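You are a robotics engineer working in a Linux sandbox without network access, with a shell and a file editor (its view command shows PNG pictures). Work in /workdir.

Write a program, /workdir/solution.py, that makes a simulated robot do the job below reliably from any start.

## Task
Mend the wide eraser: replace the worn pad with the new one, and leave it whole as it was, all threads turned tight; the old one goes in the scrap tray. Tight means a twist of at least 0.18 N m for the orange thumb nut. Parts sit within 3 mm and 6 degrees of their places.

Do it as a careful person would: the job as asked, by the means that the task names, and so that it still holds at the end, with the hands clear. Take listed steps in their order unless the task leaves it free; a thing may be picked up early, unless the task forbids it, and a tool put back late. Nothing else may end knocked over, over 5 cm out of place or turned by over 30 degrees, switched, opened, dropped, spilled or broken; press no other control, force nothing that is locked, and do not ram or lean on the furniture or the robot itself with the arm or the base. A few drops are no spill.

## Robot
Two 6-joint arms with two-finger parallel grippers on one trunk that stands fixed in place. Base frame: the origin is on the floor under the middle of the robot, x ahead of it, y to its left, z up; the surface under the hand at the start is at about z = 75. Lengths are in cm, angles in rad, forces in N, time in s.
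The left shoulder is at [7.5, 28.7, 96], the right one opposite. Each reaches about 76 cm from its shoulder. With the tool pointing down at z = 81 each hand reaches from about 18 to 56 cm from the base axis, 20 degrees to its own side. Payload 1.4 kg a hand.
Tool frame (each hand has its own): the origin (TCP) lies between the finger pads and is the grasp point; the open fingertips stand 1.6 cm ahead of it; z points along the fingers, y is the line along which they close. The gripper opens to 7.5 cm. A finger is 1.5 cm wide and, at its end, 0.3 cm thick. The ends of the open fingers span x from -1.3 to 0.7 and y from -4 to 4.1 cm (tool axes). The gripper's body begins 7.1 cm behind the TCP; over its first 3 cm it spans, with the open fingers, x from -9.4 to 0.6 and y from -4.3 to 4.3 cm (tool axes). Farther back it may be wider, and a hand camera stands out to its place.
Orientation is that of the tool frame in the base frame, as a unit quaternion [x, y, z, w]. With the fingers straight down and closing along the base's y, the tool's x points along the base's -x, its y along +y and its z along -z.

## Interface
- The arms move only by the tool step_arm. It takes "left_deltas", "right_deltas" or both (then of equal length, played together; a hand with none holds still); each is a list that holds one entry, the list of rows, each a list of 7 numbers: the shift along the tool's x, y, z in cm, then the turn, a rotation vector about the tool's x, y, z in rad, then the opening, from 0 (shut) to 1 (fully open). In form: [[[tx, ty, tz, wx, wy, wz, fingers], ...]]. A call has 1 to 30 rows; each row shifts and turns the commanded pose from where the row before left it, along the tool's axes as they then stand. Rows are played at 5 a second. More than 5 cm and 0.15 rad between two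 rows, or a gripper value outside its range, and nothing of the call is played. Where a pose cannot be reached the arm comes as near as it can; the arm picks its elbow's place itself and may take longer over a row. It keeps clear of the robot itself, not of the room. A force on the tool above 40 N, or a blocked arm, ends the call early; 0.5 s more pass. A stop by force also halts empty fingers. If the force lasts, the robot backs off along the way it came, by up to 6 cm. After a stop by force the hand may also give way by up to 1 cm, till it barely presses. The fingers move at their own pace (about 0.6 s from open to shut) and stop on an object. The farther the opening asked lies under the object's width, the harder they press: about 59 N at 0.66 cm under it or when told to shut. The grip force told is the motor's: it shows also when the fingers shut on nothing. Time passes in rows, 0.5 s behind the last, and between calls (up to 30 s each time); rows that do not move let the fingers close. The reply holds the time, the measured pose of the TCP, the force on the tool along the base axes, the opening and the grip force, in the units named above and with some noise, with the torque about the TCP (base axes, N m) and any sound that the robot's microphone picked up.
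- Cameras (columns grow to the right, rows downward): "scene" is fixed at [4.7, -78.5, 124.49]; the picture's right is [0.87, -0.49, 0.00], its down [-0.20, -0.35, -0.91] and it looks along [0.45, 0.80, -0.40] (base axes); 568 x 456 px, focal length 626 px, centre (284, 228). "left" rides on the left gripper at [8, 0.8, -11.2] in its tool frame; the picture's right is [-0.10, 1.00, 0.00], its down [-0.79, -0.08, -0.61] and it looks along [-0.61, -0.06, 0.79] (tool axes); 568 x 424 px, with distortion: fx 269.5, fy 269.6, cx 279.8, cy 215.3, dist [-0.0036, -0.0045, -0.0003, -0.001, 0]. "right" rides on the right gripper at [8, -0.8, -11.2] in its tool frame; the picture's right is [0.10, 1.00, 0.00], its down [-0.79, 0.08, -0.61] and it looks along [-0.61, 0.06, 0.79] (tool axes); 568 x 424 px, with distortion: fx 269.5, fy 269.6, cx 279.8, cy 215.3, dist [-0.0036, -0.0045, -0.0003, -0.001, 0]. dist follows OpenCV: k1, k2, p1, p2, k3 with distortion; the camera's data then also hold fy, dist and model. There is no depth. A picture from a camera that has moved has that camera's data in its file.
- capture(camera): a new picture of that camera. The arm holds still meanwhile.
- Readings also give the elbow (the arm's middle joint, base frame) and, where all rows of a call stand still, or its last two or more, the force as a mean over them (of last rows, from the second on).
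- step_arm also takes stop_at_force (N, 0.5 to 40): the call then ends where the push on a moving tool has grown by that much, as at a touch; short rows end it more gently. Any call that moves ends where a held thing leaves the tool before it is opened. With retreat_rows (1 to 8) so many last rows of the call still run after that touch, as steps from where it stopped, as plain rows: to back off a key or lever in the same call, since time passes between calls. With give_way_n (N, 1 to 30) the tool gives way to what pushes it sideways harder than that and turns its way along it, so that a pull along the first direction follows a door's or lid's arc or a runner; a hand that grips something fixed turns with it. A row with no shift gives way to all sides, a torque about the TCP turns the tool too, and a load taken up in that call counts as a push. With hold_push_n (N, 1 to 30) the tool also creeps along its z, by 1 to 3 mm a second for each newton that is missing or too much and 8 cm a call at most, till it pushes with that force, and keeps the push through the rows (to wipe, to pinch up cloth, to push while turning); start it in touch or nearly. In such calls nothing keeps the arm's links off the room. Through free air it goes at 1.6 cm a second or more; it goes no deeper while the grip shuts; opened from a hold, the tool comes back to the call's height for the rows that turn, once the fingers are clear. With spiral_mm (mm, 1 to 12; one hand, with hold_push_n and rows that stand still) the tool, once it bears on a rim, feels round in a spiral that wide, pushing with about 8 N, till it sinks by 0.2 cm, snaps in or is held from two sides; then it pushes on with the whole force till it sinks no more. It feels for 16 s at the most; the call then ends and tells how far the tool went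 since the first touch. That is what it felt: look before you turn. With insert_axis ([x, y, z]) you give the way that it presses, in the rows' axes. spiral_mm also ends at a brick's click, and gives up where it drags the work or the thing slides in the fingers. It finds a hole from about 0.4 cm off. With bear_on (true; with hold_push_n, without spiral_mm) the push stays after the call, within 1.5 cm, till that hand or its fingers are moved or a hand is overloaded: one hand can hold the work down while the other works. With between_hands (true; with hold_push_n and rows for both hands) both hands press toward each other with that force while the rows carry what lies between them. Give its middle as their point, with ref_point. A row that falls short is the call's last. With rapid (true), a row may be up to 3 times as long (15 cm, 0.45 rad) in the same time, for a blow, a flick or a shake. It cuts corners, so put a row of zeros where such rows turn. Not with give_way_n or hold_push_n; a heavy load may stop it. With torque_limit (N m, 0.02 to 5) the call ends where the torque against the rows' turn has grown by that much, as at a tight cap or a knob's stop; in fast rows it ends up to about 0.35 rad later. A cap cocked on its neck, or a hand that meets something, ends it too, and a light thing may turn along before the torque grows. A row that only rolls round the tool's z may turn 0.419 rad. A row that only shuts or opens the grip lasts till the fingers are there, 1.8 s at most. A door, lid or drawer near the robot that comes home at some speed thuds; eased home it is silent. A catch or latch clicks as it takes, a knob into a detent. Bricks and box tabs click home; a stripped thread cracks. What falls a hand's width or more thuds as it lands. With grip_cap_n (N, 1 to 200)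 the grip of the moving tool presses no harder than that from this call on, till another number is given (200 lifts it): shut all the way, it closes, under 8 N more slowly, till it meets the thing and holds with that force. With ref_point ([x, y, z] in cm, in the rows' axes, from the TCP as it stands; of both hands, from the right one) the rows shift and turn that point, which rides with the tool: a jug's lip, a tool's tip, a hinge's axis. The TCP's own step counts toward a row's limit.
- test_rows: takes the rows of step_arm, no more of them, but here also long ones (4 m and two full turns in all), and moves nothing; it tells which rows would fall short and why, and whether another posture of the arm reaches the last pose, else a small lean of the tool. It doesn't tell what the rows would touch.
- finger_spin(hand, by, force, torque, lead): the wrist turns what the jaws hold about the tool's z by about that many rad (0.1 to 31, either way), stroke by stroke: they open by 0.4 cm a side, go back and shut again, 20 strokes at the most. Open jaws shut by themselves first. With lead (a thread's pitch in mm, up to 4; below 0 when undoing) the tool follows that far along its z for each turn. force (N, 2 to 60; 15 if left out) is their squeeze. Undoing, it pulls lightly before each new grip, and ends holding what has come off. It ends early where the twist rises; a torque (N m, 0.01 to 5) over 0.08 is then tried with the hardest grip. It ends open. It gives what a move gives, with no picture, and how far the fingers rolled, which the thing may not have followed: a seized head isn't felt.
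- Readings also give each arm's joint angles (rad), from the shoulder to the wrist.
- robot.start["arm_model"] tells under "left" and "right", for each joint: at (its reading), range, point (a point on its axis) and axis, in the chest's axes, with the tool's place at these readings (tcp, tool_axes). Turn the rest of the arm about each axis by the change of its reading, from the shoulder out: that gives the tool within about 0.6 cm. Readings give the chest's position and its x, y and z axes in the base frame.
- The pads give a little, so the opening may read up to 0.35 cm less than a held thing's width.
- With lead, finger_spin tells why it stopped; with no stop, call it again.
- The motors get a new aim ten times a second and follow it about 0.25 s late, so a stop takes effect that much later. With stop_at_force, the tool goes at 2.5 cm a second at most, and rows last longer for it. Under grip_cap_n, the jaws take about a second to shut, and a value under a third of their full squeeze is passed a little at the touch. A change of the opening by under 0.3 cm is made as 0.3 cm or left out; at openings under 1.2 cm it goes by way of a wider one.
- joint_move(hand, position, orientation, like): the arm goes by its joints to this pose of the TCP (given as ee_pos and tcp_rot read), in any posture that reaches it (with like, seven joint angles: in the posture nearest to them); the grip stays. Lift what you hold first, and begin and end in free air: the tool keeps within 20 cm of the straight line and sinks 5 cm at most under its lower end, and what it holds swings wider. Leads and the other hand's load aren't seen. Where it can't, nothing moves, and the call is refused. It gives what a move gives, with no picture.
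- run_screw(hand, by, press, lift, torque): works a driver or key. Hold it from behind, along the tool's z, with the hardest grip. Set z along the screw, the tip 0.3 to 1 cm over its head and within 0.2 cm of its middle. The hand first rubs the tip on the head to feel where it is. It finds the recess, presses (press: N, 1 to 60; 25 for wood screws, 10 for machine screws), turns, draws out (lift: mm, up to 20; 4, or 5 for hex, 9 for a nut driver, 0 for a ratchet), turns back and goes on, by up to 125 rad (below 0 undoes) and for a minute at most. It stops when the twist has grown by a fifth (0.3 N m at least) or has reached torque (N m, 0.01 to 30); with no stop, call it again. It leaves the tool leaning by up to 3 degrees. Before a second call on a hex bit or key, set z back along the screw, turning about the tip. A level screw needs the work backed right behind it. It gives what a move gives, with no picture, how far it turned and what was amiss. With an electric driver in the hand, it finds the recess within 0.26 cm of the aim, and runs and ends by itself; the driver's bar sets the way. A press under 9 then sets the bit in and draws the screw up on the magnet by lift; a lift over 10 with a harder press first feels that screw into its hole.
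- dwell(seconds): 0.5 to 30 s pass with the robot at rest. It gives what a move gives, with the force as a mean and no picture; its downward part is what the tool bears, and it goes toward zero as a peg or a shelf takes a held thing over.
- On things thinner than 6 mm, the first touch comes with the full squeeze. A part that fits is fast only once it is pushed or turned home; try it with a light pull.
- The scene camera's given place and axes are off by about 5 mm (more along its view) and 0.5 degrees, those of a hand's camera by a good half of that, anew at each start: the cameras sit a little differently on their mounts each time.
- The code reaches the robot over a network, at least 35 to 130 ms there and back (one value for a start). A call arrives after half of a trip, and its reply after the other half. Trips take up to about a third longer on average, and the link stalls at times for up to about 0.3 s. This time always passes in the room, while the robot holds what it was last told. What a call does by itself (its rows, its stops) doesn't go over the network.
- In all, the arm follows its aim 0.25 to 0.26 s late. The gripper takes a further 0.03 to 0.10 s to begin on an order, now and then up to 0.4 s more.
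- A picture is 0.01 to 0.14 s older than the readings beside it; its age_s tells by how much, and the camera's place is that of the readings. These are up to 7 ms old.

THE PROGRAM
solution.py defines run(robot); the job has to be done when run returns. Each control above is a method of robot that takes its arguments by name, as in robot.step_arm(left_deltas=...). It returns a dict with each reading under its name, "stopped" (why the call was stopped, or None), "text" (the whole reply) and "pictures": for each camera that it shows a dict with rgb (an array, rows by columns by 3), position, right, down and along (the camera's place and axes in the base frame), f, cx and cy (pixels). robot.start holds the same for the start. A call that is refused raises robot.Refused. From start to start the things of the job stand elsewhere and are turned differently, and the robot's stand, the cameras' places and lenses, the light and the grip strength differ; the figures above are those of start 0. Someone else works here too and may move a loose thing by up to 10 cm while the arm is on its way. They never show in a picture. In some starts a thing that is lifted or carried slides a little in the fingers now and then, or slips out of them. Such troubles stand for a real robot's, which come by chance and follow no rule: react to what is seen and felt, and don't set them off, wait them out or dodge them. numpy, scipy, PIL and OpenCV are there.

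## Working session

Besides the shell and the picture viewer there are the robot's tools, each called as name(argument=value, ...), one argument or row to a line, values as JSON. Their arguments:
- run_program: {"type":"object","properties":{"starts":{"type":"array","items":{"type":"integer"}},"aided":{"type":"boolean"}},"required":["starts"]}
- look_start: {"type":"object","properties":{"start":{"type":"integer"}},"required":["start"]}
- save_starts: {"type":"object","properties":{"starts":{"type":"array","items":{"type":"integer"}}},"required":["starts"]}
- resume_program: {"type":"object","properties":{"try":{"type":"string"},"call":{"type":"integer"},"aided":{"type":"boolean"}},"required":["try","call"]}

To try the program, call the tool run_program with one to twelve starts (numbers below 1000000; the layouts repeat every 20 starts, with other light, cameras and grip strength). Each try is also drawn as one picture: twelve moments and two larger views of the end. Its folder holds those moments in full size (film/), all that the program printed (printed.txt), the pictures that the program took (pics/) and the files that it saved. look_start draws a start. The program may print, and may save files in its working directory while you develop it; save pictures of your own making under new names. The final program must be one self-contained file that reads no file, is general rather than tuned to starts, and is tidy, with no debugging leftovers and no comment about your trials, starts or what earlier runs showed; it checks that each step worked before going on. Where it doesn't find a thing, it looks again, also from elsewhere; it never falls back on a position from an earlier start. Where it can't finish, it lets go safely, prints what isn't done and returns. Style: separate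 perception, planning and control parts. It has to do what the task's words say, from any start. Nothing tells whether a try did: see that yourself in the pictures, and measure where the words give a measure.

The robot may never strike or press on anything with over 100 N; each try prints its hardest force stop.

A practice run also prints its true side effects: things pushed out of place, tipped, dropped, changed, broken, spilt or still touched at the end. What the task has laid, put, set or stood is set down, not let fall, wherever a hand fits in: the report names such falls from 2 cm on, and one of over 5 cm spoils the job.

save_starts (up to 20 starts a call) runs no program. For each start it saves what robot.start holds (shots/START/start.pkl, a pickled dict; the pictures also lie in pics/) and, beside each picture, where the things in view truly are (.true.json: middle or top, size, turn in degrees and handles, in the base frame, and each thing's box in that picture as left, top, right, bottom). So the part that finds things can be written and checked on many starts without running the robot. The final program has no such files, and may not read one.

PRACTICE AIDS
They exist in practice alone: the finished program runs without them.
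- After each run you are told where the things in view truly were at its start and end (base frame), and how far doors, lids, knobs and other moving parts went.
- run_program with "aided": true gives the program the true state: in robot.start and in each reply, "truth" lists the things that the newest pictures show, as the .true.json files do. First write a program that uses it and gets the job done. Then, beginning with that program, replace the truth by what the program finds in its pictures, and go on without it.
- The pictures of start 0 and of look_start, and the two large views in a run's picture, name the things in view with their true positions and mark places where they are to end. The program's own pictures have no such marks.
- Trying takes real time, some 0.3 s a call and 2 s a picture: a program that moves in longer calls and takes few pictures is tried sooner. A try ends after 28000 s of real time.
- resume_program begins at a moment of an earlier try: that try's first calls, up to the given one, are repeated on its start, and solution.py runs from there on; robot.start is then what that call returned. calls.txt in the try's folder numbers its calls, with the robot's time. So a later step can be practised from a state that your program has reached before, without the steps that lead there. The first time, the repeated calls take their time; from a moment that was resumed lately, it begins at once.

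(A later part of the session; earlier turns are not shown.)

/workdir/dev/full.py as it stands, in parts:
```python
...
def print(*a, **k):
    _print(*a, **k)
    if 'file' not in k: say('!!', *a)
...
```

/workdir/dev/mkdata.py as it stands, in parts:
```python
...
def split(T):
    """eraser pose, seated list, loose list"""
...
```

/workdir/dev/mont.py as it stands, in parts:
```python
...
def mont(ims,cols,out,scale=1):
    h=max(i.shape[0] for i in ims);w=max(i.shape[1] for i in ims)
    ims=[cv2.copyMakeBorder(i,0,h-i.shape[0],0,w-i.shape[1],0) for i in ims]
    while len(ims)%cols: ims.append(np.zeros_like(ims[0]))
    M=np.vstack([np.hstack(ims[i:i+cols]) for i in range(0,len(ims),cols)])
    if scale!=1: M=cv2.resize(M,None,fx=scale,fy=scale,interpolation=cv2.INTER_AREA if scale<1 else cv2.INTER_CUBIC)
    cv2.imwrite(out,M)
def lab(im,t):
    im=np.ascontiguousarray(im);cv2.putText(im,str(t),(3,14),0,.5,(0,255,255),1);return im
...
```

```bash
cd /workdir; cat src/d_search.py; cat dev/plan.py dev/drops.py dev/tail.py dev/full.py dev/build.py; ls dev; ls runs/025_start103/pics | tail -30; tail -40 runs/025_start103/calls.txt
```

```text
# ======================================================================================
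# Perception: searching a picture for a thing
# ======================================================================================

CELL = 0.5
GRID_X, GRID_Y = np.arange(8.0, 72.0, CELL), np.arange(-62.0, 62.0, CELL)
GRID = np.stack([*np.meshgrid(GRID_X, GRID_Y), np.full((len(GRID_Y), len(GRID_X)), BOARD_Z)], axis=-1)


def seen_from_above(view, camera, height, others=()):
    """A map of the shades that show on a level over the board; -1 where it is hidden."""
    seen = apply(inv(camera), GRID.reshape(-1, 3) + Z * height)
    pixels = view.project(seen)
    shown = np.flatnonzero(view.holds(pixels, 1) & (seen[:, 2] > 2))
    if others:
        shown = shown[cast(others, unit(seen[shown])).min(axis=0) > norm(seen[shown], axis=1) + 0.2]
    shades = np.full(len(seen), -1)
    shades[shown] = view.shades[tuple(np.round(pixels[shown, ::-1]).astype(int).T)]
    return shades.reshape(GRID.shape[:2])


def is_shade(shades, *names):
    return np.isin(shades, [list(SHADES).index(name) for name in names])


def beyond(size, yaw, rounded=False):
    """A small map of how far each cell lies outside a thing in its middle."""
    count = int(np.hypot(size[0] + 4, size[1] + 4) / 2 / CELL)
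    cells = np.mgrid[-count:count + 1, -count:count + 1][::-1].transpose(1, 2, 0) * CELL @ rot(Z * yaw)[:2, :2]
    return norm(cells, axis=2) - size[0] / 2 if rounded else (np.abs(cells) - np.array(size[:2]) / 2).max(axis=2)


def footprint(kind, yaw):
    """Weights for the cells that a thing surely covers, and for those just round it."""
    outside = beyond(kind.size, yaw, kind.round)
    inner, ring = np.clip(0.5 - (outside + 0.3) / CELL, 0, 1), (outside > 0.3) & (outside < 1.6)
    return inner / inner.sum(), ring / ring.sum()


def summed(evidence, weights):
    return cv2.filter2D(np.float32(evidence), -1, np.float32(weights), borderType=cv2.BORDER_CONSTANT)


def peaks(scores, yaws, apart, count, least):
    """Upright poses at the highest of scores, which has one map for each yaw."""
    places = []
    while len(places) < count and scores.max() > least:
        turned, row, column = np.unravel_index(scores.argmax(), scores.shape)
        places.append(flat(*GRID[row, column], yaws[turned]))
        scores[:, norm(GRID - GRID[row, column], axis=2) < apart] = least
    return places


def likely_places(view, camera, kind, others=(), count=3):
    """Upright poses on the board at which the picture's colours suggest a thing, the best first."""
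    levels = np.array([seen_from_above(view, camera, share * kind.size[2], others) for share in (0.2, 0.85)])
    bare = is_shade(levels, "board").any(axis=0)
    own = is_shade(levels, *kind.shades).any(axis=0) & ~bare
    inside = 1.0 * own - 0.7 * bare
    if kind is BODY:
        inside += 0.5 * is_shade(levels, "grey").all(axis=0)
    yaws = [0.0] if kind.round else np.linspace(0, np.pi, 6 if kind.size[0] < 10 else 24, endpoint=False)
    shapes = [footprint(kind, yaw) for yaw in yaws]
    scores = [summed(inside, inner) + summed(1.0 * bare - own, ring) - 2 * (summed(own, inner) < 0.05) for inner, ring in shapes]
    return peaks(np.array(scores), yaws, 0.6 * kind.size[1], count, 0.45)


def board_place(evidence):
    """The board's pose from a map that is positive where it showed and negative where the desk did."""
    yaws = np.radians(np.arange(-150, -29, 2))
    scores = [summed(evidence, np.clip(0.5 - beyond(BOARD_SIZE, yaw) / CELL, 0, 1)) for yaw in yaws]
    return peaks(np.array(scores), yaws, 1.0, 1, -np.inf)[0]


def best_fit(view, solids, guess, doubt, others, enough=0.62, tries=8, start=None):
    """Fit solids from the guess, and while that is poor, from other poses that its doubt allows."""
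    middle = guess if start is None else start
    corners = np.vstack([solid.corners for solid in solids])[::5]
    slopes = np.vstack([pixel_slopes(view, corners, middle, np.tile(way, (len(corners), 1))) for way in np.eye(2)])
    scatter = np.sqrt(np.median(((slopes @ doubt) * slopes).sum(axis=1)))
    reach = float(np.clip(3 * scatter, 4, 16 if start is None else 4))
    best = fit_body(view, solids, guess, doubt, reach, others, middle)
    jolts = np.random.default_rng(0).multivariate_normal(np.zeros(6), doubt * min(1.5, (9 / scatter) ** 2), tries)
    for jolt in jolts:
        if best.score > enough or not best.support:
            break
        fit = fit_body(view, solids, guess, doubt, max(reach / 2, 4), others, middle @ from_twist(jolt))
        if fit.merit > best.merit:
            best = fit
    return best


class Terrain:
    """A map of how high things stand, each widened by spare.

    Beside the board it rises, most steeply behind it, to keep the hands off what stands there."""

    STEP, CORNER = 0.25, np.array([-4.0, -72.0])
    CELLS = CORNER + STEP * np.mgrid[:576, :352][::-1].transpose(1, 2, 0)

    def __init__(self, bodies, board, spare):
        self.heights = np.full(self.CELLS.shape[:2], BOARD_Z, np.float32)
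        for solids, placed in bodies:
            for solid in solids:
                layer = np.zeros_like(self.heights)
                self.paint(layer, apply(placed, solid.corners), np.max)
                for hollow in solid.hollows:
                    self.paint(layer, apply(placed, hollow.corners), np.min)
                np.maximum(self.heights, layer, out=self.heights)
        reach = 2 * round(spare / self.STEP) + 1
        self.heights = cv2.dilate(self.heights, cv2.getStructuringElement(cv2.MORPH_ELLIPSE, (reach, reach)))
        if board is not None:
            along, across = np.moveaxis((self.CELLS - board[:2, 3]) @ board[:2, :2], -1, 0)
            behind = across * np.sign(board[0, 1]) - BOARD_SIZE[1] / 2
            aside = np.maximum(np.abs(along) - BOARD_SIZE[0] / 2, np.abs(across) - BOARD_SIZE[1] / 2)
            rise = np.maximum(np.minimum(1.7 * (behind - 2), 28), np.minimum(0.6 * (aside - 2), 10))
            self.heights = np.maximum(self.heights, BOARD_Z + rise)

    def paint(self, layer, corners, pick):
        cells = np.round((corners[:, :2] - self.CORNER) / self.STEP).astype(np.int32)
        cv2.fillConvexPoly(layer, cv2.convexHull(cells), float(pick(corners[:, 2])))

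    def under(self, points):
        cells = np.clip(np.round((points[..., :2] - self.CORNER) / self.STEP), 0, np.array(self.heights.shape[::-1]) - 1).astype(int)
        return self.heights[cells[..., 1], cells[..., 0]]

    def headroom(self, poses, points):
        """For each pose, how far the lowest of points that ride on it is over what stands below."""
        moved = apply(poses, points)
        return (moved[..., 2] - self.under(moved)).min(axis=-1)

    def resting(self, place, sole):
        """The pose at which a thing comes to rest that is let down at a place on the board; None on the bare board."""
        floor = self.under(apply(place, sole)) - BOARD_Z
        if floor.max() < 0.2:
            return None
        plane = np.column_stack([np.ones(len(sole)), sole[:, :2]])
        height, ahead, aside = linprog([1, 0, 0], -plane, -floor, bounds=[(0, None), (-0.8, 0.8), (-0.8, 0.8)]).x
        return place @ pose(Z * height, rot(np.arctan([aside, -ahead, 0.0])))


def sole_of(kind):
    """Points all over a thing's underside, without its holes."""
    xs, ys = (np.linspace(0.15 - size / 2, size / 2 - 0.15, int(size / 0.4)) for size in kind.size[:2])
    points = np.array(list(itertools.product(xs, ys, [0.0])))
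    return points[np.isfinite(cast([(kind.solids(), shift(z=500))], unit(points + 500 * Z)).min(axis=0))]


def likely_perches(view, camera, kind, terrain, last, count=30):
    """Poses near last in which a fallen part may lie on or against other things, judged by the picture's colours."""
    sole, steps = sole_of(kind), 0.7 * (np.arange(-14, 15) if kind.round else np.arange(-6, 7))
    yaws = yaw_of(last) + np.array([0.0] if kind.round else [-1.0, 0.0, 1.0]) * min(2.5 / kind.size[0], 0.4)
    poses = [terrain.resting(flat(last[0, 3] + x, last[1, 3] + y, BOARD_Z, yaw), sole) for x, y, yaw in itertools.product(steps, steps, yaws)]
    rated = []
    for placed in (placed for placed in poses if placed is not None):
        pixels = view.project(apply(inv(camera) @ placed, np.vstack([sole + Z * share * kind.size[2] for share in (0.1, 0.9)])))
        pixels = pixels[view.holds(pixels)]
        if len(pixels) > len(sole):
            rated.append((is_shade(view.shades[tuple(pixels.astype(int).T[::-1])], *kind.shades).mean(), placed))
    return [placed for share, placed in sorted(rated, key=lambda entry: -entry[0])[:count] if share > 0.3]
from core import *
import pickle,json
class R: pass
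def truthworld(s):
    r=R();r.start=pickle.load(open('/workdir/shots/%d/start.pkl'%s,'rb'));w=World(Link(r));T={}
    for f in glob.glob('/workdir/shots/%d/pics/*.true.json'%s):
        d=json.load(open(f))
        for t in (d if isinstance(d,list) else d['things']):
            if 'centre' in t: T[t['name']]=t
    P=lambda n:flat(*T[n]['centre'][:2],BOARD_Z,np.radians(T[n]['yaw']))
    w.estimate.state[:]=0;w.estimate.set_eraser(P('wide eraser body'),.1,.01);w.eraser_known=True
    w.board=P('mending board');w.tray.put('board',P('scrap tray'));w.new_pad.put('board',P('new pad'));return w
if __name__=='__main__':
  for s in map(int,sys.argv[1:]):
    w=truthworld(s);pl=Planner(w);t0=time.time();out=[]
    pl.reserve_for(w.frame);out.append('res%d'%len(pl.reserved))
    def d(m): return '%s%.2f'%(m.side[0].upper(),np.arccos(-m.grip[2,2]))
    def bring(t,gf,tag):
        for _ in range(3):
            g=gf(t);ms=pl.moves(t,g)
            if ms: out.append(tag+d(ms[0]));return ms[0]
            ms=pl.moves(t,pl.relay_goals(t,g))
            if not ms: break
            out.append('relay'+d(ms[0]));t.put('board',ms[0].goal)
        out.append(tag+'NONE!!')
    def park(t,tag):
        m=bring(t,pl.parking_goals,tag)
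        if m: t.put('board',m.goal)
    for n,wa in zip(w.nuts,w.washers):
        sw=pl.sweeps(n);out.append('[%s %.2f %.1f]'%(sw[0].side[0],sw[0].tilt,sw[0].high-sw[0].low) if sw else '[NONE!!]');n.placed=raised(n.placed,.6);park(n,'n');park(wa,'w')
    park(w.frame,'f');m=bring(w.worn_pad,lambda _:pl.tray_goals(),'o')
    if m: w.worn_pad.put('board',m.goal)
    for t,tag in((w.new_pad,'p'),(w.frame,'f'),(w.washers[1],'w'),(w.nuts[1],'n'),(w.washers[0],'w'),(w.nuts[0],'n')):
        bring(t,pl.seat_goals,tag);t.seated()
    print(s,' '.join(out),'%.0fs'%(time.time()-t0),flush=True)


_rng = np.random.default_rng(abs(START))
_carries = [0]
_plan = {3: (0, 5, 7), 4: (2, 6, 10), 5: (4, 8, 11), 6: (1, 6, 9), 7: (3, 5, 10), 12: (4, 7, 11)}.get(START % 20, ())
_seen = []
_pick = Handler.pick
_travel = Arm.travel
_step = [None]
_persist = Job.persist
def persist(s, name, *a):
    if name.startswith(('take off', 'put', 'seat')): _seen.append(name); _step[0] = len(_seen) - 1
    return _persist(s, name, *a)
Job.persist = persist
def travel(s, end, jaws=None):
    thing = s.world.held_by(s.side)
    if thing and _step[0] in _plan:
        _step[0] = None
        path = s.planner.route(s.side, end, s.opening)
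        k = int(_rng.integers(1, len(path)))
        say(' INJECT DROP', thing.kind.name, k, len(path))
        o = min(s.opening + 0.8, 7.5)
        s.play([(s.joints(t), 0.0) for t in path[:k]] + [(None, o), (None, o)] + [(s.joints(t), 0.0) for t in path[k:k + 1]] + [(None, 0.0)])
    return _travel(s, end, jaws)
Arm.travel = travel
_run = run
def run(robot):
    global _rng, _plan
    if not _plan:
        _rng = np.random.default_rng(int(100 * abs(sum(robot.start['left_ee_pos']))))
        _plan = tuple(_rng.choice(12, 3, replace=False))
    _print('START', START, _plan)
    _run(robot)


# ---------------------------------------------------------------- development tail
import os, pickle, sys, time, traceback
np.set_printoptions(precision=2, suppress=True, linewidth=200)
START = int(os.getcwd().split('start')[-1].split('_')[0]) if 'start' in os.getcwd() else -1
_LOG = None
def say(*a):
    print(*a, file=_LOG, flush=True)
class Proxy:
    def __init__(s, robot):
        global _LOG
        _LOG = open('log.txt', 'w')
        s._r = robot; s.start = robot.start; s.Refused = robot.Refused; s.f = open('log0.pkl', 'wb'); s.part = 0; s.n = -1; s.truth = robot.start.get('truth'); s.t = 0
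        s.keep('start', {}, robot.start)
    def keep(s, name, k, r):
        s.n += 1
        if s.f.tell() > 30e6: s.part += 1; s.f = open('log%d.pkl' % s.part, 'wb')
        q = dict(r)
        if 'pictures' in q:
            q['pictures'] = {c: {**P, 'rgb': cv2.imencode('.png', P['rgb'], [cv2.IMWRITE_PNG_COMPRESSION, 1])[1]} for c, P in r['pictures'].items()}
        pickle.dump((name, k, q), s.f); s.f.flush()
    def note(s, name, data):
        pickle.dump((name, s.n, data), s.f); s.f.flush()
    def __getattr__(s, name):
        def f(**k):
            r = getattr(s._r, name)(**k)
            if r.get('truth'): s.truth = r['truth']
            s.t = r.get('t', s.t)
            s.keep(name, k, r)
            if name != 'capture':
                notes = [l for l in r['text'].split('\n') if not l.startswith(('t:', 'stops so', 'chest', 'left_', 'right_', 'left joints', 'right joints'))]
                if notes and (name != 'test_rows' or 'short' in r['text']): say('  #%d %s:' % (s.n, name), ' | '.join(notes)[:400])
            return r
        return f
    def things(s, name): return [t for t in s.truth or () if t['name'] == name and 'centre' in t]
def snapshot(w):
    return dict(x=w.estimate.state.copy(), P=w.estimate.doubt.copy(), last=dict(w.estimate.last_seen), things=[(t.holder, t.placed, t.doubt) for t in w.things],
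                board=w.board, known=w.eraser_known, tints=dict(w.tints), mounts=dict(w.mounts),
                reply={k: v for k, v in w.link.reply.items() if k not in ('pictures', 'truth', 'arm_model')})
_study = World.study
def study(w, camera, picture):
    r = w.link.robot
    r.note('before', snapshot(w)); t0 = time.process_time(); w._fits = []
    _study(w, camera, picture)
    r.note('after', snapshot(w))
    b = r.things('wide eraser body'); E = w.eraser
    say('  #%d t%.0f look %s %s E %.2f %.2f %.1f' % (r.n, r.t, camera, w.eraser_in_view, E[0, 3], E[1, 3], np.degrees(yaw_of(E))),
        'true', b and (b[0]['centre'][:2], b[0]['yaw']), ' '.join(w._fits[:5]), 'cpu %.1f' % (time.process_time() - t0))
World.study = study
_match = World.match
def match(w, *a, **k):
    m = _match(w, *a, **k)
    getattr(w, '_fits', []).append('%.2f/%d' % (m.fit.score, m.fit.support))
    return m
World.match = match
NAMES = {'nut': 'orange thumb nut', 'washer': 'thick brass washer', 'frame': 'pad frame', 'new pad': 'new pad', 'worn pad': 'worn pad', 'scrap tray': 'scrap tray'}
def truth_of(w, thing):
    r = w.link.robot; T = r.things(NAMES[thing.kind.name]) + (r.things('outer felt pad') if thing.kind is NEW_PAD else [])
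    if not T or thing.placed is None: return None
    p = place_of(w.pose_of(thing)); t = min(T, key=lambda t: norm(np.array(t['centre'][:2]) - p[:2])); b = r.things('wide eraser body')
    s = 'true %s yaw %s tilt %s z %.1f' % (t['centre'][:2], t['yaw'], t['tilt'], t['foot_top_z'][0] - BOARD_Z)
    if b:
        y = np.radians(b[0]['yaw']); y = yaw_of(w.eraser) + wrap(y - yaw_of(w.eraser), np.pi)
        s += ' rel %s' % apply(inv(flat(*b[0]['centre'][:2], 0, y)), t['centre'])[0, :2]
    return s
def where(w, thing):
    if thing.placed is None: return 'nowhere'
    P = w.pose_of(thing); rel = inv(w.eraser) @ P
    return '%s est %s rel %s yaw %.1f tilt %.1f %s' % (thing.holder, place_of(P)[:2], place_of(rel), np.degrees(yaw_of(rel)), np.degrees(tilt_of(rel)), truth_of(w, thing))
def traced(cls, name, before=None, after=None):
    f = getattr(cls, name)
    def g(s, *a, **k):
        if before: say(before(s, *a, **k))
        r = f(s, *a, **k)
        if after:
            m = after(s, r, *a, **k)
            if m: say(m)
        return r
    setattr(cls, name, g)
def mv(m): return '%s tilt %.2f hd %.2f goal %s' % (m.side, np.arccos(-m.grip[2, 2]), heading_of(m.goal @ m.grip), place_of(m.goal))
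traced(Job, 'persist', lambda s, name, *a: '== #%d t%.0f %s' % (s.world.link.robot.n, s.world.link.robot.t, name))
traced(Handler, 'pick', lambda s, t, m: ' pick %s %s' % (t.kind.name, mv(m)), lambda s, r, t, m: ' picked o %.2f %s' % (s.arms[m.side].opening, where(s.world, t)))
traced(Handler, 'put', None, lambda s, r, t, *a: ' put %s' % where(s.world, t))
traced(Handler, 'insert', None, lambda s, r, t, *a: ' inserted')
traced(Handler, 'find', lambda s, t: ' find %s' % (t if t is BODY else t.kind).name)
traced(World, 'follow', None, lambda s, r, t: '   follow %s %s %s | %s' % (t.kind.name, r, ' '.join(s._fits[-3:]), where(s, t)))
traced(World, 'offset_from_seat', None, lambda s, r, t: '   offset %s %s %s %s' % (t.kind.name, s._fits[-1], None if r is None else to_twist(r), truth_of(s, t)))
traced(World, 'study', None, lambda s, r, c, p: s.held_by(c) and '     held %s' % where(s, s.held_by(c)))
traced(Spanner, 'choose_sweep', None, lambda s, r, *a: ' %s %.2f %.2f..%.2f' % (s.sweep.side, s.sweep.tilt, s.sweep.low, s.sweep.high))
traced(Spanner, 'turn_pressed', None, lambda s, r, a, b, p: '   pressed %.2f->%.2f twist %.3f T %.2f F %s' % (a, b, r, s.world.link.read(s.arm.side, 'torque')[2], s.world.link.read(s.arm.side, 'wrist_force')))
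traced(Spanner, 'tighten', None, lambda s, r, p: ' TWIST %.3f' % r[0])
traced(World, 'glimpse_turn', None, lambda s, r, *a: '   #%d glimpse %s true %s nuts %s' % (s.link.robot.n, None if r is None else round(np.degrees(r), 1), [t['yaw'] for t in s.link.robot.things('wide eraser body')], [(t['yaw'], t['foot_top_z'][0]) for t in s.link.robot.things('orange thumb nut')]))
traced(World, 'lose', lambda s, t: '   LOSE %s %s' % (t.kind.name, where(s, t)))
traced(Arm, 'creep', None, lambda s, r, e, *a: '   #%d crept miss %s F %s' % (s.link.robot.n, place_of(s.tool) - place_of(e), s.link.read(s.side, 'wrist_force')))
traced(World, 'look_after_lift', None, lambda s, r, *a: r and '   CAME ALONG')
_best_fit = best_fit
def best_fit(view, solids, guess, doubt, others, *a, **k):
    f = _best_fit(view, solids, guess, doubt, others, *a, **k)
    if sys._getframe(1).f_code.co_name == 'look_after_lift': say('   hanging %.2f/%d' % (f.score, f.support))
    return f
_print = print
def print(*a, **k):
    _print(*a, **k)
    if 'file' not in k: say('!!', *a)
def run(robot):
    robot = Proxy(robot)
    try: Job(robot).run()
    except Exception: say(traceback.format_exc()); _print(traceback.format_exc()[-400:])
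import glob,sys
src=''.join(open(f).read() for f in sorted(glob.glob('/workdir/src/[a-z]_*.py')))
for f in sys.argv[1:]: src+=open('/workdir/dev/'+f).read()
compile(src,'solution.py','exec')
open('/workdir/solution.py','w').write(src);print(len(src.split('\n')),'lines')
__pycache__
ba.py
bev.py
bev2.py
body.py
body2.py
body3.py
build.py
calib.py
core.py
dr.py
drops.py
dry.py
e1.py
e10.py
e2.py
e3.py
e4.py
e5.py
e6.py
e7.py
e8.py
e9.py
ed1.py
ev.py
exp13.py
exp15.py
exp18.py
fo.py
full.py
fuzz.py
geo.py
hp.py
hr.py
hv.py
lg.py
lg2.py
lint.py
m.py
mkdata.py
mont.py
plan.py
py
q.py
rep.py
rig.py
rp.py
short.sh
show.py
sub.py
t1.py
t10.py
t2.py
t3.py
t4.py
t5.py
t6.py
t7.py
t8.py
t9.py
tail.py
tr.py
tv.py
u1.py
u10.py
u11.py
u12.py
u13.py
u2.py
u3.py
u4.py
u5.py
u6.py
u7.py
u8.py
u9.py
xlib.py
287_left.json
287_left.png
290_left.json
290_left.png
295_left.json
295_left.png
297_left.json
297_left.png
299_left.json
299_left.png
304_left.json
304_left.png
306_left.json
306_left.png
309_left.json
309_left.png
313_left.json
313_left.png
317_left.json
317_left.png
320_left.json
320_left.png
323_left.json
323_left.png
327_left.json
327_left.png
330_left.json
330_left.png
334_right.json
334_right.png
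256 473.1 s step_arm
257 473.2 s capture
258 475.6 s step_arm
259 475.7 s capture
260 477.8 s step_arm
261 477.9 s capture
262 479.9 s step_arm
263 481.5 s step_arm
264 483.1 s step_arm
265 484.7 s step_arm
266 484.8 s capture
267 487.4 s step_arm
268 487.5 s capture
269 488.7 s step_arm
270 490.1 s step_arm
271 490.4 s capture
272 490.9 s test_rows
273 494.9 s step_arm
274 495.1 s capture
275 495.3 s test_rows
276 495.4 s test_rows
277 499.7 s step_arm
278 499.8 s capture
279 501.6 s test_rows
280 505.9 s step_arm
281 506.0 s capture
282 509.1 s test_rows
283 512.3 s step_arm
284 512.4 s capture
285 515.1 s test_rows
286 518.4 s step_arm
287 518.5 s capture
288 521.2 s test_rows
289 526.8 s step_arm
290 526.9 s capture
291 535.0 s step_arm
292 535.1 s test_rows
293 539.6 s step_arm
294 539.6 s capture
295 547.0 s step_arm
```

```bash
cd /workdir; cat src/j_nuts.py; ls runs/025_start103/pics | grep png | sed -n '75,125p' | tr '\n' ' '; cat dev/fuzz.py dev/dry.py dev/mont.py
```

```text
# ======================================================================================
# Control: turning the nuts
# ======================================================================================

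TWIST_SEATED, TWIST_ENOUGH, TWIST_LASTING, TWIST_AIM, TWIST_MOST = 0.09, 0.21, 0.23, 0.27, 0.36
NUT_JAWS, NUT_PINCH = 4.4, 2.2


class Spanner:
    """Turns one nut with one hand, stroke by stroke.

    Wherever the nut resists, the hand bears down on it so that the eraser does not turn along."""

    def __init__(self, handler, nut):
        self.handler, self.world, self.nut = handler, handler.world, nut
        self.sweep = self.arm = None
        self.choose_sweep(SIDES)
        for share in (0.85, 0.5, 0.15):
            heading = self.sweep.low + share * (self.sweep.high - self.sweep.low)
            handler.hover(self.arm, nut, lambda: self.tool(heading, HOVER), NUT_JAWS)
        self.choose_sweep([self.arm.side])
        self.home = place_of(self.world.eraser @ nut.seat)

    def choose_sweep(self, sides):
        for self.sweep in self.handler.planner.sweeps(self.nut):
            if self.sweep.side in sides:
                self.arm = self.handler.use(self.sweep.side)
                headings = np.linspace(self.sweep.low - 0.1, self.sweep.high + 0.1, 24)
                clear = [self.arm.reaches([self.joints(heading, press) for heading in headings]) for press in (0, 1.15 * PRESS)]
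                run = headings[longest_run(clear[0] & clear[1])]
                if len(run) and run[-1] - run[0] > 0.8:
                    self.sweep.low, self.sweep.high = run[0] + 0.1, run[-1] - 0.1
                    return
        raise Setback("no hand can turn the nut")

    def tool(self, heading, height=0.0):
        return pose(place_of(self.world.pose_of(self.nut)) + Z * height) @ grip_on(NUT, heading, self.sweep.tilt)

    def joints(self, heading, press=0.0, aside=(0, 0, 0)):
        return pressing(self.arm.side, self.arm.joints(pose(aside) @ self.tool(heading)), press)

    def arc(self, start, end, step):
        return np.linspace(start, end, int(np.ceil(abs(end - start) / step)) + 1)[1:]

    def come_down(self, heading):
        self.handler.hover(self.arm, self.nut, lambda: self.tool(heading, 2.5), NUT_JAWS)
        self.handler.align(self.arm, self.nut, lambda: self.tool(heading), (0.14, 0.12), 3)

    def note_turn(self, by):
        height = np.clip(self.nut.placed[2, 3] + THREAD_PITCH * by / (2 * np.pi), NUT_SEAT, NUT_FREE)
        self.nut.placed = shift(self.nut.seat[0, 3], 0, height)

    def swing_back(self, start, end):
        """Open, roll the hand from one heading to another, and see where the eraser is now."""
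        back = [self.joints(heading) for heading in self.arc(start, end, 0.38)] or [self.joints(end)]
        back += [back[-1] + shake * Arm.SHAKE for shake in Arm.SETTLING]
        self.arm.play([(None, NUT_JAWS), *((joints, NUT_JAWS) for joints in back)], rapid=True)
        self.arm.recentre()
        self.world.estimate.loosen_eraser(0.2, 0.02)
        self.handler.sight(self.arm, self.nut)
        self.handler.align(self.arm, self.nut, lambda: self.tool(end), (0.25, 0.2), 2)

    def spin(self, by):
        """Turn the loose nut in quick strokes, which also draw the eraser back if it has wandered.

        The hand begins at the sweep's near end. A stroke that goes amiss counts only if it tightens."""
        start, far = (self.sweep.low, self.sweep.high) if by > 0 else (self.sweep.high, self.sweep.low)
        count = int(np.ceil(by / (far - start)))
        for _ in range(count):
            end, press = start + by / count, 0.0 if by > 0 else 3.0
            back = 0.6 * (self.home - place_of(self.world.eraser @ self.nut.seat))
            back *= min(1.0, 1.1 / max(norm(back), 1e-6))
            stroke = [self.joints(heading, press, back * (heading - start) / (end - start)) for heading in self.arc(start, end, 0.38)]
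            self.note_turn(min(end - start, 0))
            self.arm.play([(joints, NUT_PINCH) for joints in [None, *stroke, stroke[-1]]], rapid=True)
            if self.arm.fell_short or abs(self.arm.opening - NUT.across) > 0.45:
                self.arm.set_jaws(NUT_JAWS)
                raise Setback("a stroke at the nut went amiss")
            self.note_turn(max(end - start, 0))
            self.swing_back(end, start)

    def bear_down(self, heading, press):
        self.arm.set_jaws(0.0)
        if abs(self.arm.opening - NUT.across) > 0.45:
            self.arm.set_jaws(NUT_JAWS)
            raise Setback("the fingers did not get the nut")
        self.arm.play([(self.joints(heading, share * press), 0.0) for share in (0.3, 0.6, 0.85, 1.0)])

    def turn_pressed(self, start, end, press):
        """Returns the torque that is then read about the nut's axis."""
        self.arm.play([(self.joints(heading, press), 0.0) for heading in self.arc(start, end, 0.11)])
        side, link = self.arm.side, self.world.link
        if self.arm.fell_short:
            self.arm.aim = tool_at(side, pressing(side, joints_for(side, link.reading(side))[0], press))
            self.ease(press)
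            self.arm.set_jaws(NUT_JAWS)
            raise Setback("a stroke at the nut went amiss")
        self.note_turn(end - start)
        lever = place_of(grip_on(NUT, end, self.sweep.tilt)) / 100
        return (link.read(side, "torque") + np.cross(lever, link.read(side, "wrist_force")))[2]

    def ease(self, press):
        """Take twist and weight off the nut; returns the heading at which the hand then stands."""
        joints = joints_for(self.arm.side, self.world.link.reading(self.arm.side))[0]
        self.arm.play([(pressing(self.arm.side, joints, share * press), 0.0) for share in (1.0, 0.6, 0.3, 0.0, -0.1)])
        middle = (self.sweep.low + self.sweep.high) / 2
        return middle + wrap(heading_of(self.arm.tool) - middle)

    def turns_to(self, height):
        return abs(height - self.nut.placed[2, 3]) / THREAD_PITCH

    def undo(self):
        low, high = self.sweep.low, self.sweep.high
        self.come_down(low)
        while self.turns_to(NUT_SEAT) < 0.12:
            self.bear_down(low, 0.8 * PRESS)
            self.turn_pressed(low, min(low + 1.0, high), 0.8 * PRESS)
            self.swing_back(self.ease(0.8 * PRESS), low)
        self.spin(2 * np.pi * (self.turns_to(NUT_FREE) + 0.3))
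        self.arm.rise(2.5)

    def do_up(self):
        """Run the nut down and tighten it; returns the twist that it has taken."""
        self.come_down(self.sweep.high)
        if self.turns_to(NUT_SEAT) > 1.2:
            self.spin(-2 * np.pi * (self.turns_to(NUT_SEAT) - 1.0))
        drag = None
        for _ in range(int(6 * np.pi / (self.sweep.high - self.sweep.low)) + 1):
            self.bear_down(self.sweep.high, PRESS)
            twist, felt = self.tighten(drag)
            heading = self.ease(PRESS)
            if twist:
                break
            drag = drag or felt
            self.swing_back(heading, self.sweep.high)
        self.arm.set_jaws(NUT_JAWS)
        self.arm.rise(HOVER)
        self.world.estimate.loosen_eraser(0.5, 0.05)
        return twist

    def turns_along(self):
        turned = self.world.glimpse_turn(self.arm.side, self.tool(heading_of(self.arm.tool)))
        return turned is not None and turned < -0.08

    def tighten(self, drag):
        """One stroke in short steps, till the twist has risen enough or the eraser turns along.

        The joints' friction shows in the torque; drag gives it for each heading, as an earlier
        stroke felt it. Returns the twist, 0 if the nut is not tight yet, and what this stroke felt."""
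        headings, torques, twists, seated = [self.sweep.high], [], [0.0], 0
        while headings[-1] > self.sweep.low + 0.02:
            headings.append(max(headings[-1] - (0.07 if twists[-1] > TWIST_SEATED else 0.2), self.sweep.low))
            torques.append(self.turn_pressed(*headings[-2:], PRESS))
            twists.append(torques[-1] - (drag(headings[-1]) if drag else np.clip(np.median(torques), 0, 0.1)))
            twist, lasting = np.mean(twists[-2:]), np.mean(twists[-4:])
            seated = seated + 1 if twist > TWIST_SEATED else 0
            if twist > TWIST_MOST or drag and (twist > TWIST_AIM or lasting > TWIST_LASTING) or seated and self.turns_along():
                return max(np.convolve(twists[-seated - 1:], [0.5, 0.5])), None
        evened = [max(np.median(torques[max(k - 2, 0):k + 3]), 0.0) for k in range(len(torques))]
        return 0.0, lambda heading: np.interp(heading, headings[:0:-1], evened[::-1])
250_left.png 254_left.png 260_right.png 263_right.png 265_right.png 267_right.png 269_right.png 274_right.png 279_left.png 281_left.png 283_left.png 285_left.png 287_left.png 290_left.png 295_left.png 297_left.png 299_left.png 304_left.png 306_left.png 309_left.png 313_left.png 317_left.png 320_left.png 323_left.png 327_left.png 330_left.png 334_right.png from plan import *
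def shove(w,pl,t,rng,gap=1.0):
    for _ in range(200):
        a=rng.uniform(0,6.28);r=rng.uniform(4,10);P=shift(r*np.cos(a),r*np.sin(a))@t.placed@turn(Z*rng.uniform(-.5,.5))
        if pl.terrain(gap,t).headroom(P,underside(t.kind))>-.1 and w.over_edge(apply(P,underside(t.kind))).max()<0 and apply(P,underside(t.kind))[:,0].min()>17: t.placed=P;return
seed=int(sys.argv[1]);bad=0;t00=time.time()
for s in range(20):
    rng=np.random.default_rng(100*seed+s);w=truthworld(s);pl=Planner(w);out=[]
    w.estimate.set_eraser(shift(*rng.normal(0,.8,2))@w.eraser@turn(Z*rng.normal(0,.07)),.1,.01)
    def bring(t,gf,tag):
        if t.holder=='board' and rng.random()<.5: shove(w,pl,t,rng)
        for _ in range(3):
            g=gf(t);ms=pl.moves(t,g)
            if ms: return ms[0]
            ms=pl.moves(t,pl.relay_goals(t,g))
            if not ms: break
            out.append('relay '+tag);t.put('board',ms[0].goal)
        P=w.pose_of(t);out.append(tag+' NONE at %s rel %s'%(place_of(P)[:2],place_of(inv(w.eraser)@P)[:2]))
    def park(t,tag):
        pl.reserve_for(w.frame);m=bring(t,pl.parking_goals,'park '+tag)
        if m: t.put('board',m.goal)
    for n in w.nuts:
        if not pl.sweeps(n): out.append('sweep NONE')
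        n.placed=raised(n.placed,.6);park(n,'n')
    for wa in w.washers[::-1]: park(wa,'w')
    park(w.frame,'f')
    if rng.random()<.5: shove(w,pl,w.tray,rng)
    m=bring(w.worn_pad,lambda _:pl.tray_goals(),'o')
    if m: w.worn_pad.put('board',m.goal)
    for t,tag in((w.new_pad,'p'),(w.frame,'f'),(w.washers[0],'w'),(w.washers[1],'w'),(w.nuts[1],'n'),(w.nuts[0],'n')):
        bring(t,pl.seat_goals,tag);t.seated()
    if any('NONE' in o for o in out): print(seed,s,'; '.join(out),flush=True)
print('seed',seed,'%.0fs'%(time.time()-t00))
from plan import *
class Dry:
    class Refused(Exception): pass
    def __init__(s,start):
        s.start=start;s.T={h:read_tool(start,h) for h in SIDES};s.op={h:7.5 for h in SIDES};s.t=0;s.n=0;s.pics=0;s.job=None
    def reply(s):
        r=dict(stopped=None,text='',t=s.t)
        for h in SIDES: r[h+'_ee_pos']=place_of(s.T[h]);r[h+'_tcp_rot']=Rotation.from_matrix(s.T[h][:3,:3]).as_quat();r[h+'_opening']=s.op[h];r[h+'_torque']=[0,0,0];r[h+'_wrist_force']=[0,0,0]
        return r
    def step_arm(s,rapid=False,grip_cap_n=None,**k):
        (key,(rows,)),=k.items();h=key.split('_')[0];assert 1<=len(rows)<=30;s.n+=1;s.t+=.6+.2*len(rows)
        for r in rows:
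            m=3 if rapid else 1;assert norm(r[:3])<=5*m and norm(r[3:6])<=.15*m and 0<=r[6]<=1,r
            s.T[h]=s.T[h]@from_twist(np.array(r[:6]));w=s.job.world
            q=joints_for(h,s.T[h]);assert joint_slack(q[0])>-.03 and q[1]>-.3,(h,q)
            near=[t for t in w.things if t.holder and t.kind.across and norm(place_of(w.pose_of(t))+Z*.5-place_of(s.T[h]@PINCH))<4.5]
            t=w.held_by(h) or min(near,key=lambda t:norm(place_of(w.pose_of(t))+Z*(t.kind.tip_height+.5)-place_of(s.T[h]@PINCH)),default=None)
            s.op[h]=max(7.5*r[6],t.kind.width_in(inv(w.pose_of(t))@s.T[h])-.1 if t else 0)
        return s.reply()
    def test_rows(s,**k):
        (key,(rows,)),=k.items();assert len(rows)<=30;a=np.array(rows);assert norm(a[:,:3],axis=1).sum()<400 and norm(a[:,3:6],axis=1).sum()<12.5;s.n+=1
        return dict(text='every row is in reach')
def look(w,c): w.eye=c;w.eraser_in_view=True;w.link.robot.pics+=1
World.look=look;World.follow=lambda w,t:True;World.map_board=lambda w:None;World.offset_from_seat=lambda w,t:np.eye(4)
World.glimpse_turn=lambda w,h,t:0.;World.look_after_lift=lambda w,h,e:False
_tp=Spanner.turn_pressed
def tp(s,a,b,p):
    _tp(s,a,b,p);s.acc=getattr(s,'acc',0)+a-b;return .05+max(0,s.acc-6.3)*.5
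Spanner.turn_pressed=tp
for n in map(int,sys.argv[1:]):
    w=truthworld(n);r=Dry(w.link.robot.start);t0=time.time();j=Job(r);r.job=j;w.link=j.world.link;j.world.__dict__.update(w.__dict__);j.run();print(n,'t %.0f calls %d pics %d cpu %.0f'%(r.t,r.n,r.pics,time.time()-t0),flush=True)
import sys,glob,cv2,numpy as np,os
def mont(ims,cols,out,scale=1):
    h=max(i.shape[0] for i in ims);w=max(i.shape[1] for i in ims)
    ims=[cv2.copyMakeBorder(i,0,h-i.shape[0],0,w-i.shape[1],0) for i in ims]
    while len(ims)%cols: ims.append(np.zeros_like(ims[0]))
    M=np.vstack([np.hstack(ims[i:i+cols]) for i in range(0,len(ims),cols)])
    if scale!=1: M=cv2.resize(M,None,fx=scale,fy=scale,interpolation=cv2.INTER_AREA if scale<1 else cv2.INTER_CUBIC)
    cv2.imwrite(out,M)
def lab(im,t):
    im=np.ascontiguousarray(im);cv2.putText(im,str(t),(3,14),0,.5,(0,255,255),1);return im
if __name__=='__main__':
    run=glob.glob('/workdir/runs/%s_*'%sys.argv[1])[0];sel=sys.argv[2];cols=int(sys.argv[3]);scale=float(sys.argv[4])
    crop=[int(a) for a in sys.argv[5].split(',')] if len(sys.argv)>5 else None
    fs=sorted(glob.glob(run+'/pics/*.png'),key=lambda f:int(os.path.basename(f).split('_')[0]))
    if sel!='all':
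        want=set()
        for a in sel.split(','):
            want|=set(range(int(a.split('-')[0]),int(a.split('-')[-1])+1))
        fs=[f for f in fs if int(os.path.basename(f).split('_')[0]) in want]
    ims=[]
    for f in fs:
        im=cv2.imread(f);im=cv2.convertScaleAbs(im,alpha=100/im.mean())
        if crop: im=im[crop[1]:crop[3],crop[0]:crop[2]]
        im=cv2.resize(im,None,fx=scale,fy=scale,interpolation=cv2.INTER_AREA if scale<1 else cv2.INTER_CUBIC)
        ims.append(lab(im,os.path.basename(f)[:-4]))
    mont(ims,cols,'/workdir/v/a.png')
```

View /workdir/runs/025_start103/pics/287_left.png

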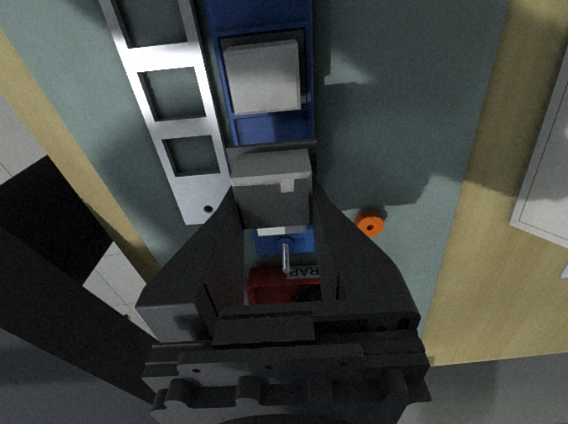

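```bash
cd /workdir/dev; cat > mm.py <<'E'
from mont import *
run=sys.argv[1];lo,hi=int(sys.argv[2]),int(sys.argv[3]);sc=float(sys.argv[4]) if len(sys.argv)>4 else .45;cols=int(sys.argv[5]) if len(sys.argv)>5 else 5
fs=sorted(glob.glob('/workdir/runs/%s/pics/*.png'%run),key=lambda f:int(os.path.basename(f).split('_')[0]))
fs=[f for f in fs if lo<=int(os.path.basename(f).split('_')[0])<=hi]
ims=[]
for f in fs:
    im=cv2.imread(f);im=cv2.convertScaleAbs(im,alpha=100/im.mean());ims.append(lab(cv2.resize(im,None,fx=sc,fy=sc,interpolation=cv2.INTER_AREA),os.path.basename(f)[:-4]))
mont(ims,cols,'/workdir/v/a.png');print(len(ims))
E
./py mm.py 025_start103 226 310 .37 6
```

```text
26
```

View /workdir/v/a.png

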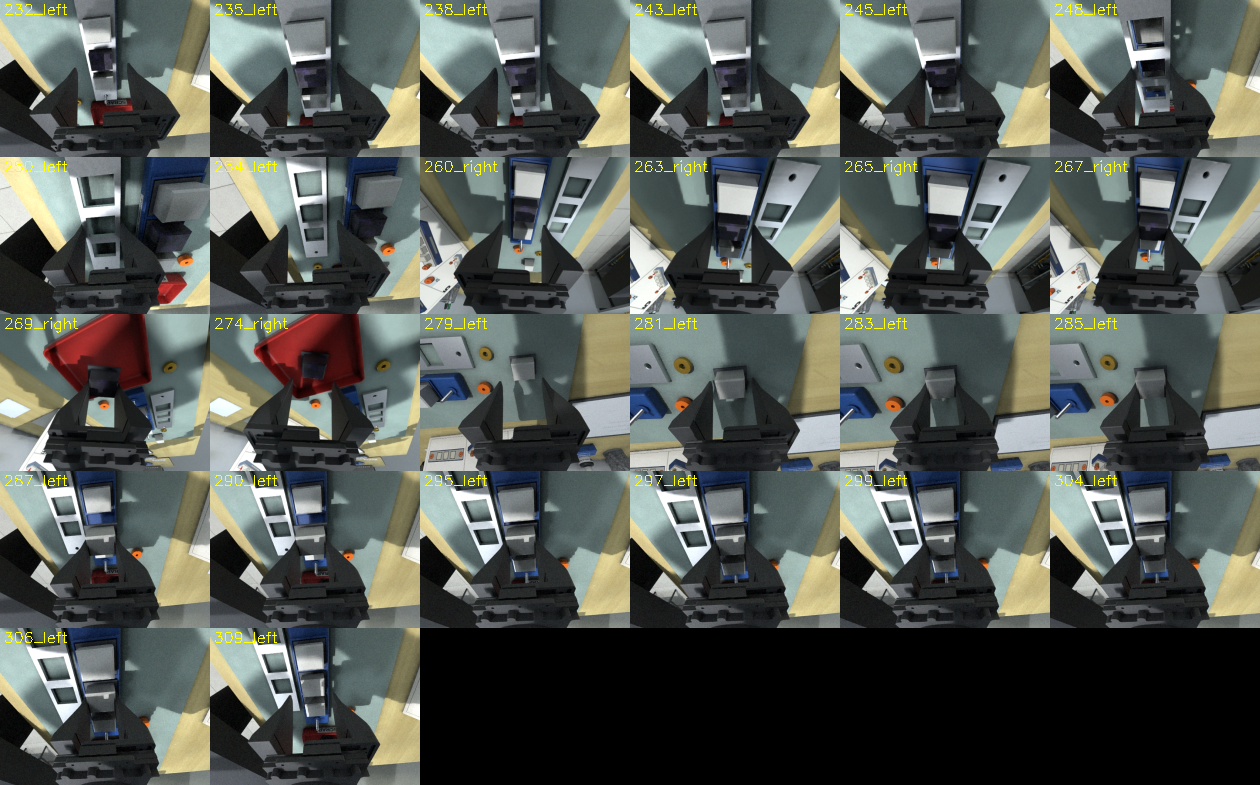

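```bash
cd /workdir/dev; ./py - <<'E'
from mont import *
ims=[]
for n in ('250_left','254_left','260_right','309_left','313_left','317_left'):
    im=cv2.imread('/workdir/runs/025_start103/pics/%s.png'%n);ims.append(lab(cv2.convertScaleAbs(im,alpha=100/im.mean()),n))
mont(ims,3,'/workdir/v/a.png',.8)
E
cat core.py; cat ../src/c_fit.py | sed -n 1,90p; cat /workdir/runs/025_start103/pics/254_left.json
```

```text
import glob,pickle,sys,os,time
for _f in sorted(glob.glob('/workdir/src/[a-z]_*.py')): exec(compile(open(_f).read(),_f,'exec'),globals())
np.set_printoptions(precision=2,suppress=True,linewidth=170)
sys.path.insert(0,'/workdir/dev')
from mont import mont,lab
def load(n): return pickle.load(open(glob.glob('/workdir/runs/%03d_*'%n)[0]+'/log.pkl','rb'))
def read_tool(r,h): return pose(r[h+'_ee_pos'],Rotation.from_quat(r[h+'_tcp_rot']).as_matrix())
def draw(view,items,s=3,crop=None,pad=15):
    im=cv2.convertScaleAbs(view.rgb[:,:,::-1],alpha=110/view.rgb.mean());im=cv2.resize(im,None,fx=s,fy=s,interpolation=cv2.INTER_CUBIC)
    allp=[]
    for o,placed in items:
        if not len(o.points): continue
        px=o.in_picture(view,placed)[0];a=agreement(view,o,placed);allp.append(px)
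        for p,v in zip(px,a):
            q=np.round((p+.5)*s-.5).astype(int);im[max(q[1],0):q[1]+2,max(q[0],0):q[0]+2]=(0,255,0) if v>.45 else (255,0,255)
    if crop=='auto' and allp:
        a=np.vstack(allp);crop=[*np.maximum(a.min(0)-pad,0).astype(int),*(a.max(0)+pad).astype(int)]
    if crop is not None and crop!='auto': im=im[int(crop[1]*s):int(crop[3]*s),int(crop[0]*s):int(crop[2]*s)]
    return im


# ======================================================================================
# Perception: pictures and their colours
# ======================================================================================


def tint_of(colours):
    """Red and blue against green, as logarithms: shadows hardly change it."""
    logs = np.log(np.asarray(colours, np.float32))
    return logs[..., ::2] - logs[..., 1:2]


SHADES = {"board": (0.0, 0.0), "grey": (0.125, 0.03), "worn": (0.24, 0.30), "wood": (0.33, -0.55),
          "blue": (-0.22, 0.38), "orange": (1.05, -1.05), "brass": (0.42, -1.0), "red": (1.45, 0.05)}


class View:
    """A picture with its lens, the place that is read for its camera, and its colour cast."""

    def __init__(self, picture, board_tint=None):
        self.rgb = picture["rgb"].astype(np.float32)
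        self.focal = np.array([picture["f"], picture.get("fy", picture["f"])], float)
        self.centre = np.array([picture["cx"], picture["cy"]], float) - 0.5
        self.lens = np.array(picture.get("dist", np.zeros(5)), float)
        self.size = np.array(self.rgb.shape[1::-1])
        axes = np.column_stack([picture["right"], picture["down"], picture["along"]])
        self.camera = pose(picture["position"], Rotation.from_matrix(axes).as_matrix())
        self.blurred = cv2.GaussianBlur(self.rgb, (0, 0), 1.3) + 1
        self.board_tint = self.find_board_tint(board_tint)
        red, blue = np.exp(self.board_tint - tint_of(COLOURS["board"]))
        self.smooth = cv2.GaussianBlur(self.rgb, (0, 0), 0.7) / np.float32([red, 1, blue])

    def find_board_tint(self, earlier):
        """The board is the greenest of the large pale areas in front of the robot."""
        pixels = np.mgrid[2:self.size[0]:5, 2:self.size[1]:5].reshape(2, -1).T
        colours, ground = self.blurred[pixels[:, 1], pixels[:, 0]], self.on_level(self.camera, pixels, BOARD_Z)
        tints = tint_of(colours)
        tints = tints[(colours[:, 1] > 25) & (colours[:, 1] < 235) & (norm(tints - [-0.08, 0], axis=1) < 0.3)
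                      & (np.abs(ground[:, 0] - 38) < 22) & (np.abs(ground[:, 1]) < 45)]
        if earlier is not None:
            start, anchor = earlier, 40.0
        elif len(tints):
            start, anchor = tints[np.argsort(tints @ [1, 0.5])[len(tints) // 8]], 1e-6
        else:
            return tint_of(COLOURS["board"])
        tint = start
        for _ in range(6):
            weights = np.exp(-0.5 * ((tints - tint) ** 2).sum(axis=1) / 0.035 ** 2)
            tint = (weights @ tints + anchor * start) / (weights.sum() + anchor)
        return tint

    def shades(self):
        """For each pixel the number of the nearest of SHADES, or -1 where it is too dark to tell."""
        tints = tint_of(self.blurred) - np.float32(self.board_tint)
        nearest = np.argmin([((tints - np.float32(shade)) ** 2).sum(axis=2) for shade in SHADES.values()], axis=0)
        return np.where(self.blurred.max(axis=2) > 12, nearest, -1).astype(np.int8)

    def distortion(self, plane):
        k1, k2, p1, p2, k3 = self.lens
        x, y = np.clip(plane, -1.5, 1.5).T
        r2 = x * x + y * y
        radial = r2 * (k1 + r2 * (k2 + r2 * k3))
        return np.column_stack([x * radial + 2 * p1 * x * y + p2 * (r2 + 2 * x * x),
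                                y * radial + 2 * p2 * x * y + p1 * (r2 + 2 * y * y)])

    def project(self, points):
        """Pixels of points given in the camera's frame."""
        points = np.atleast_2d(points)
        plane = points[:, :2] / np.maximum(points[:, 2:], 0.1)
        return (plane + self.distortion(plane)) * self.focal + self.centre

    def rays(self, pixels):
        """Unit rays, in the camera's frame, through pixels."""
        seen = (np.atleast_2d(pixels) - self.centre) / self.focal
        plane = seen - self.distortion(seen - self.distortion(seen))
        return unit(np.column_stack([plane, np.ones(len(plane))]))

    def on_level(self, camera, pixels, height):
        """Where the rays through pixels meet a level, in the base frame."""
        ways = self.rays(pixels) @ camera[:3, :3].T
        return place_of(camera) + ways * (height - camera[2, 3]) / np.minimum(ways[:, 2:], -1e-3)

    def holds(self, pixels, margin=0):
        return np.all((pixels > margin) & (pixels < self.size - 1 - margin), axis=-1)

    def colours(self, pixels):
        """Colours, freed of their cast, at a table of pixels."""
        pixels = pixels.astype(np.float32)
{"position": [35.91, 14.99, 93.44], "right": [0.9168, -0.3985, -0.0281], "down": [-0.3054, -0.7445, 0.5937], "along": [-0.2576, -0.5357, -0.8042], "f": 269.5, "cx": 279.8, "cy": 215.3, "fy": 269.6, "dist": [-0.0036, -0.0045, -0.0003, -0.001, 0], "model": "radial", "age_s": 0.024}
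```

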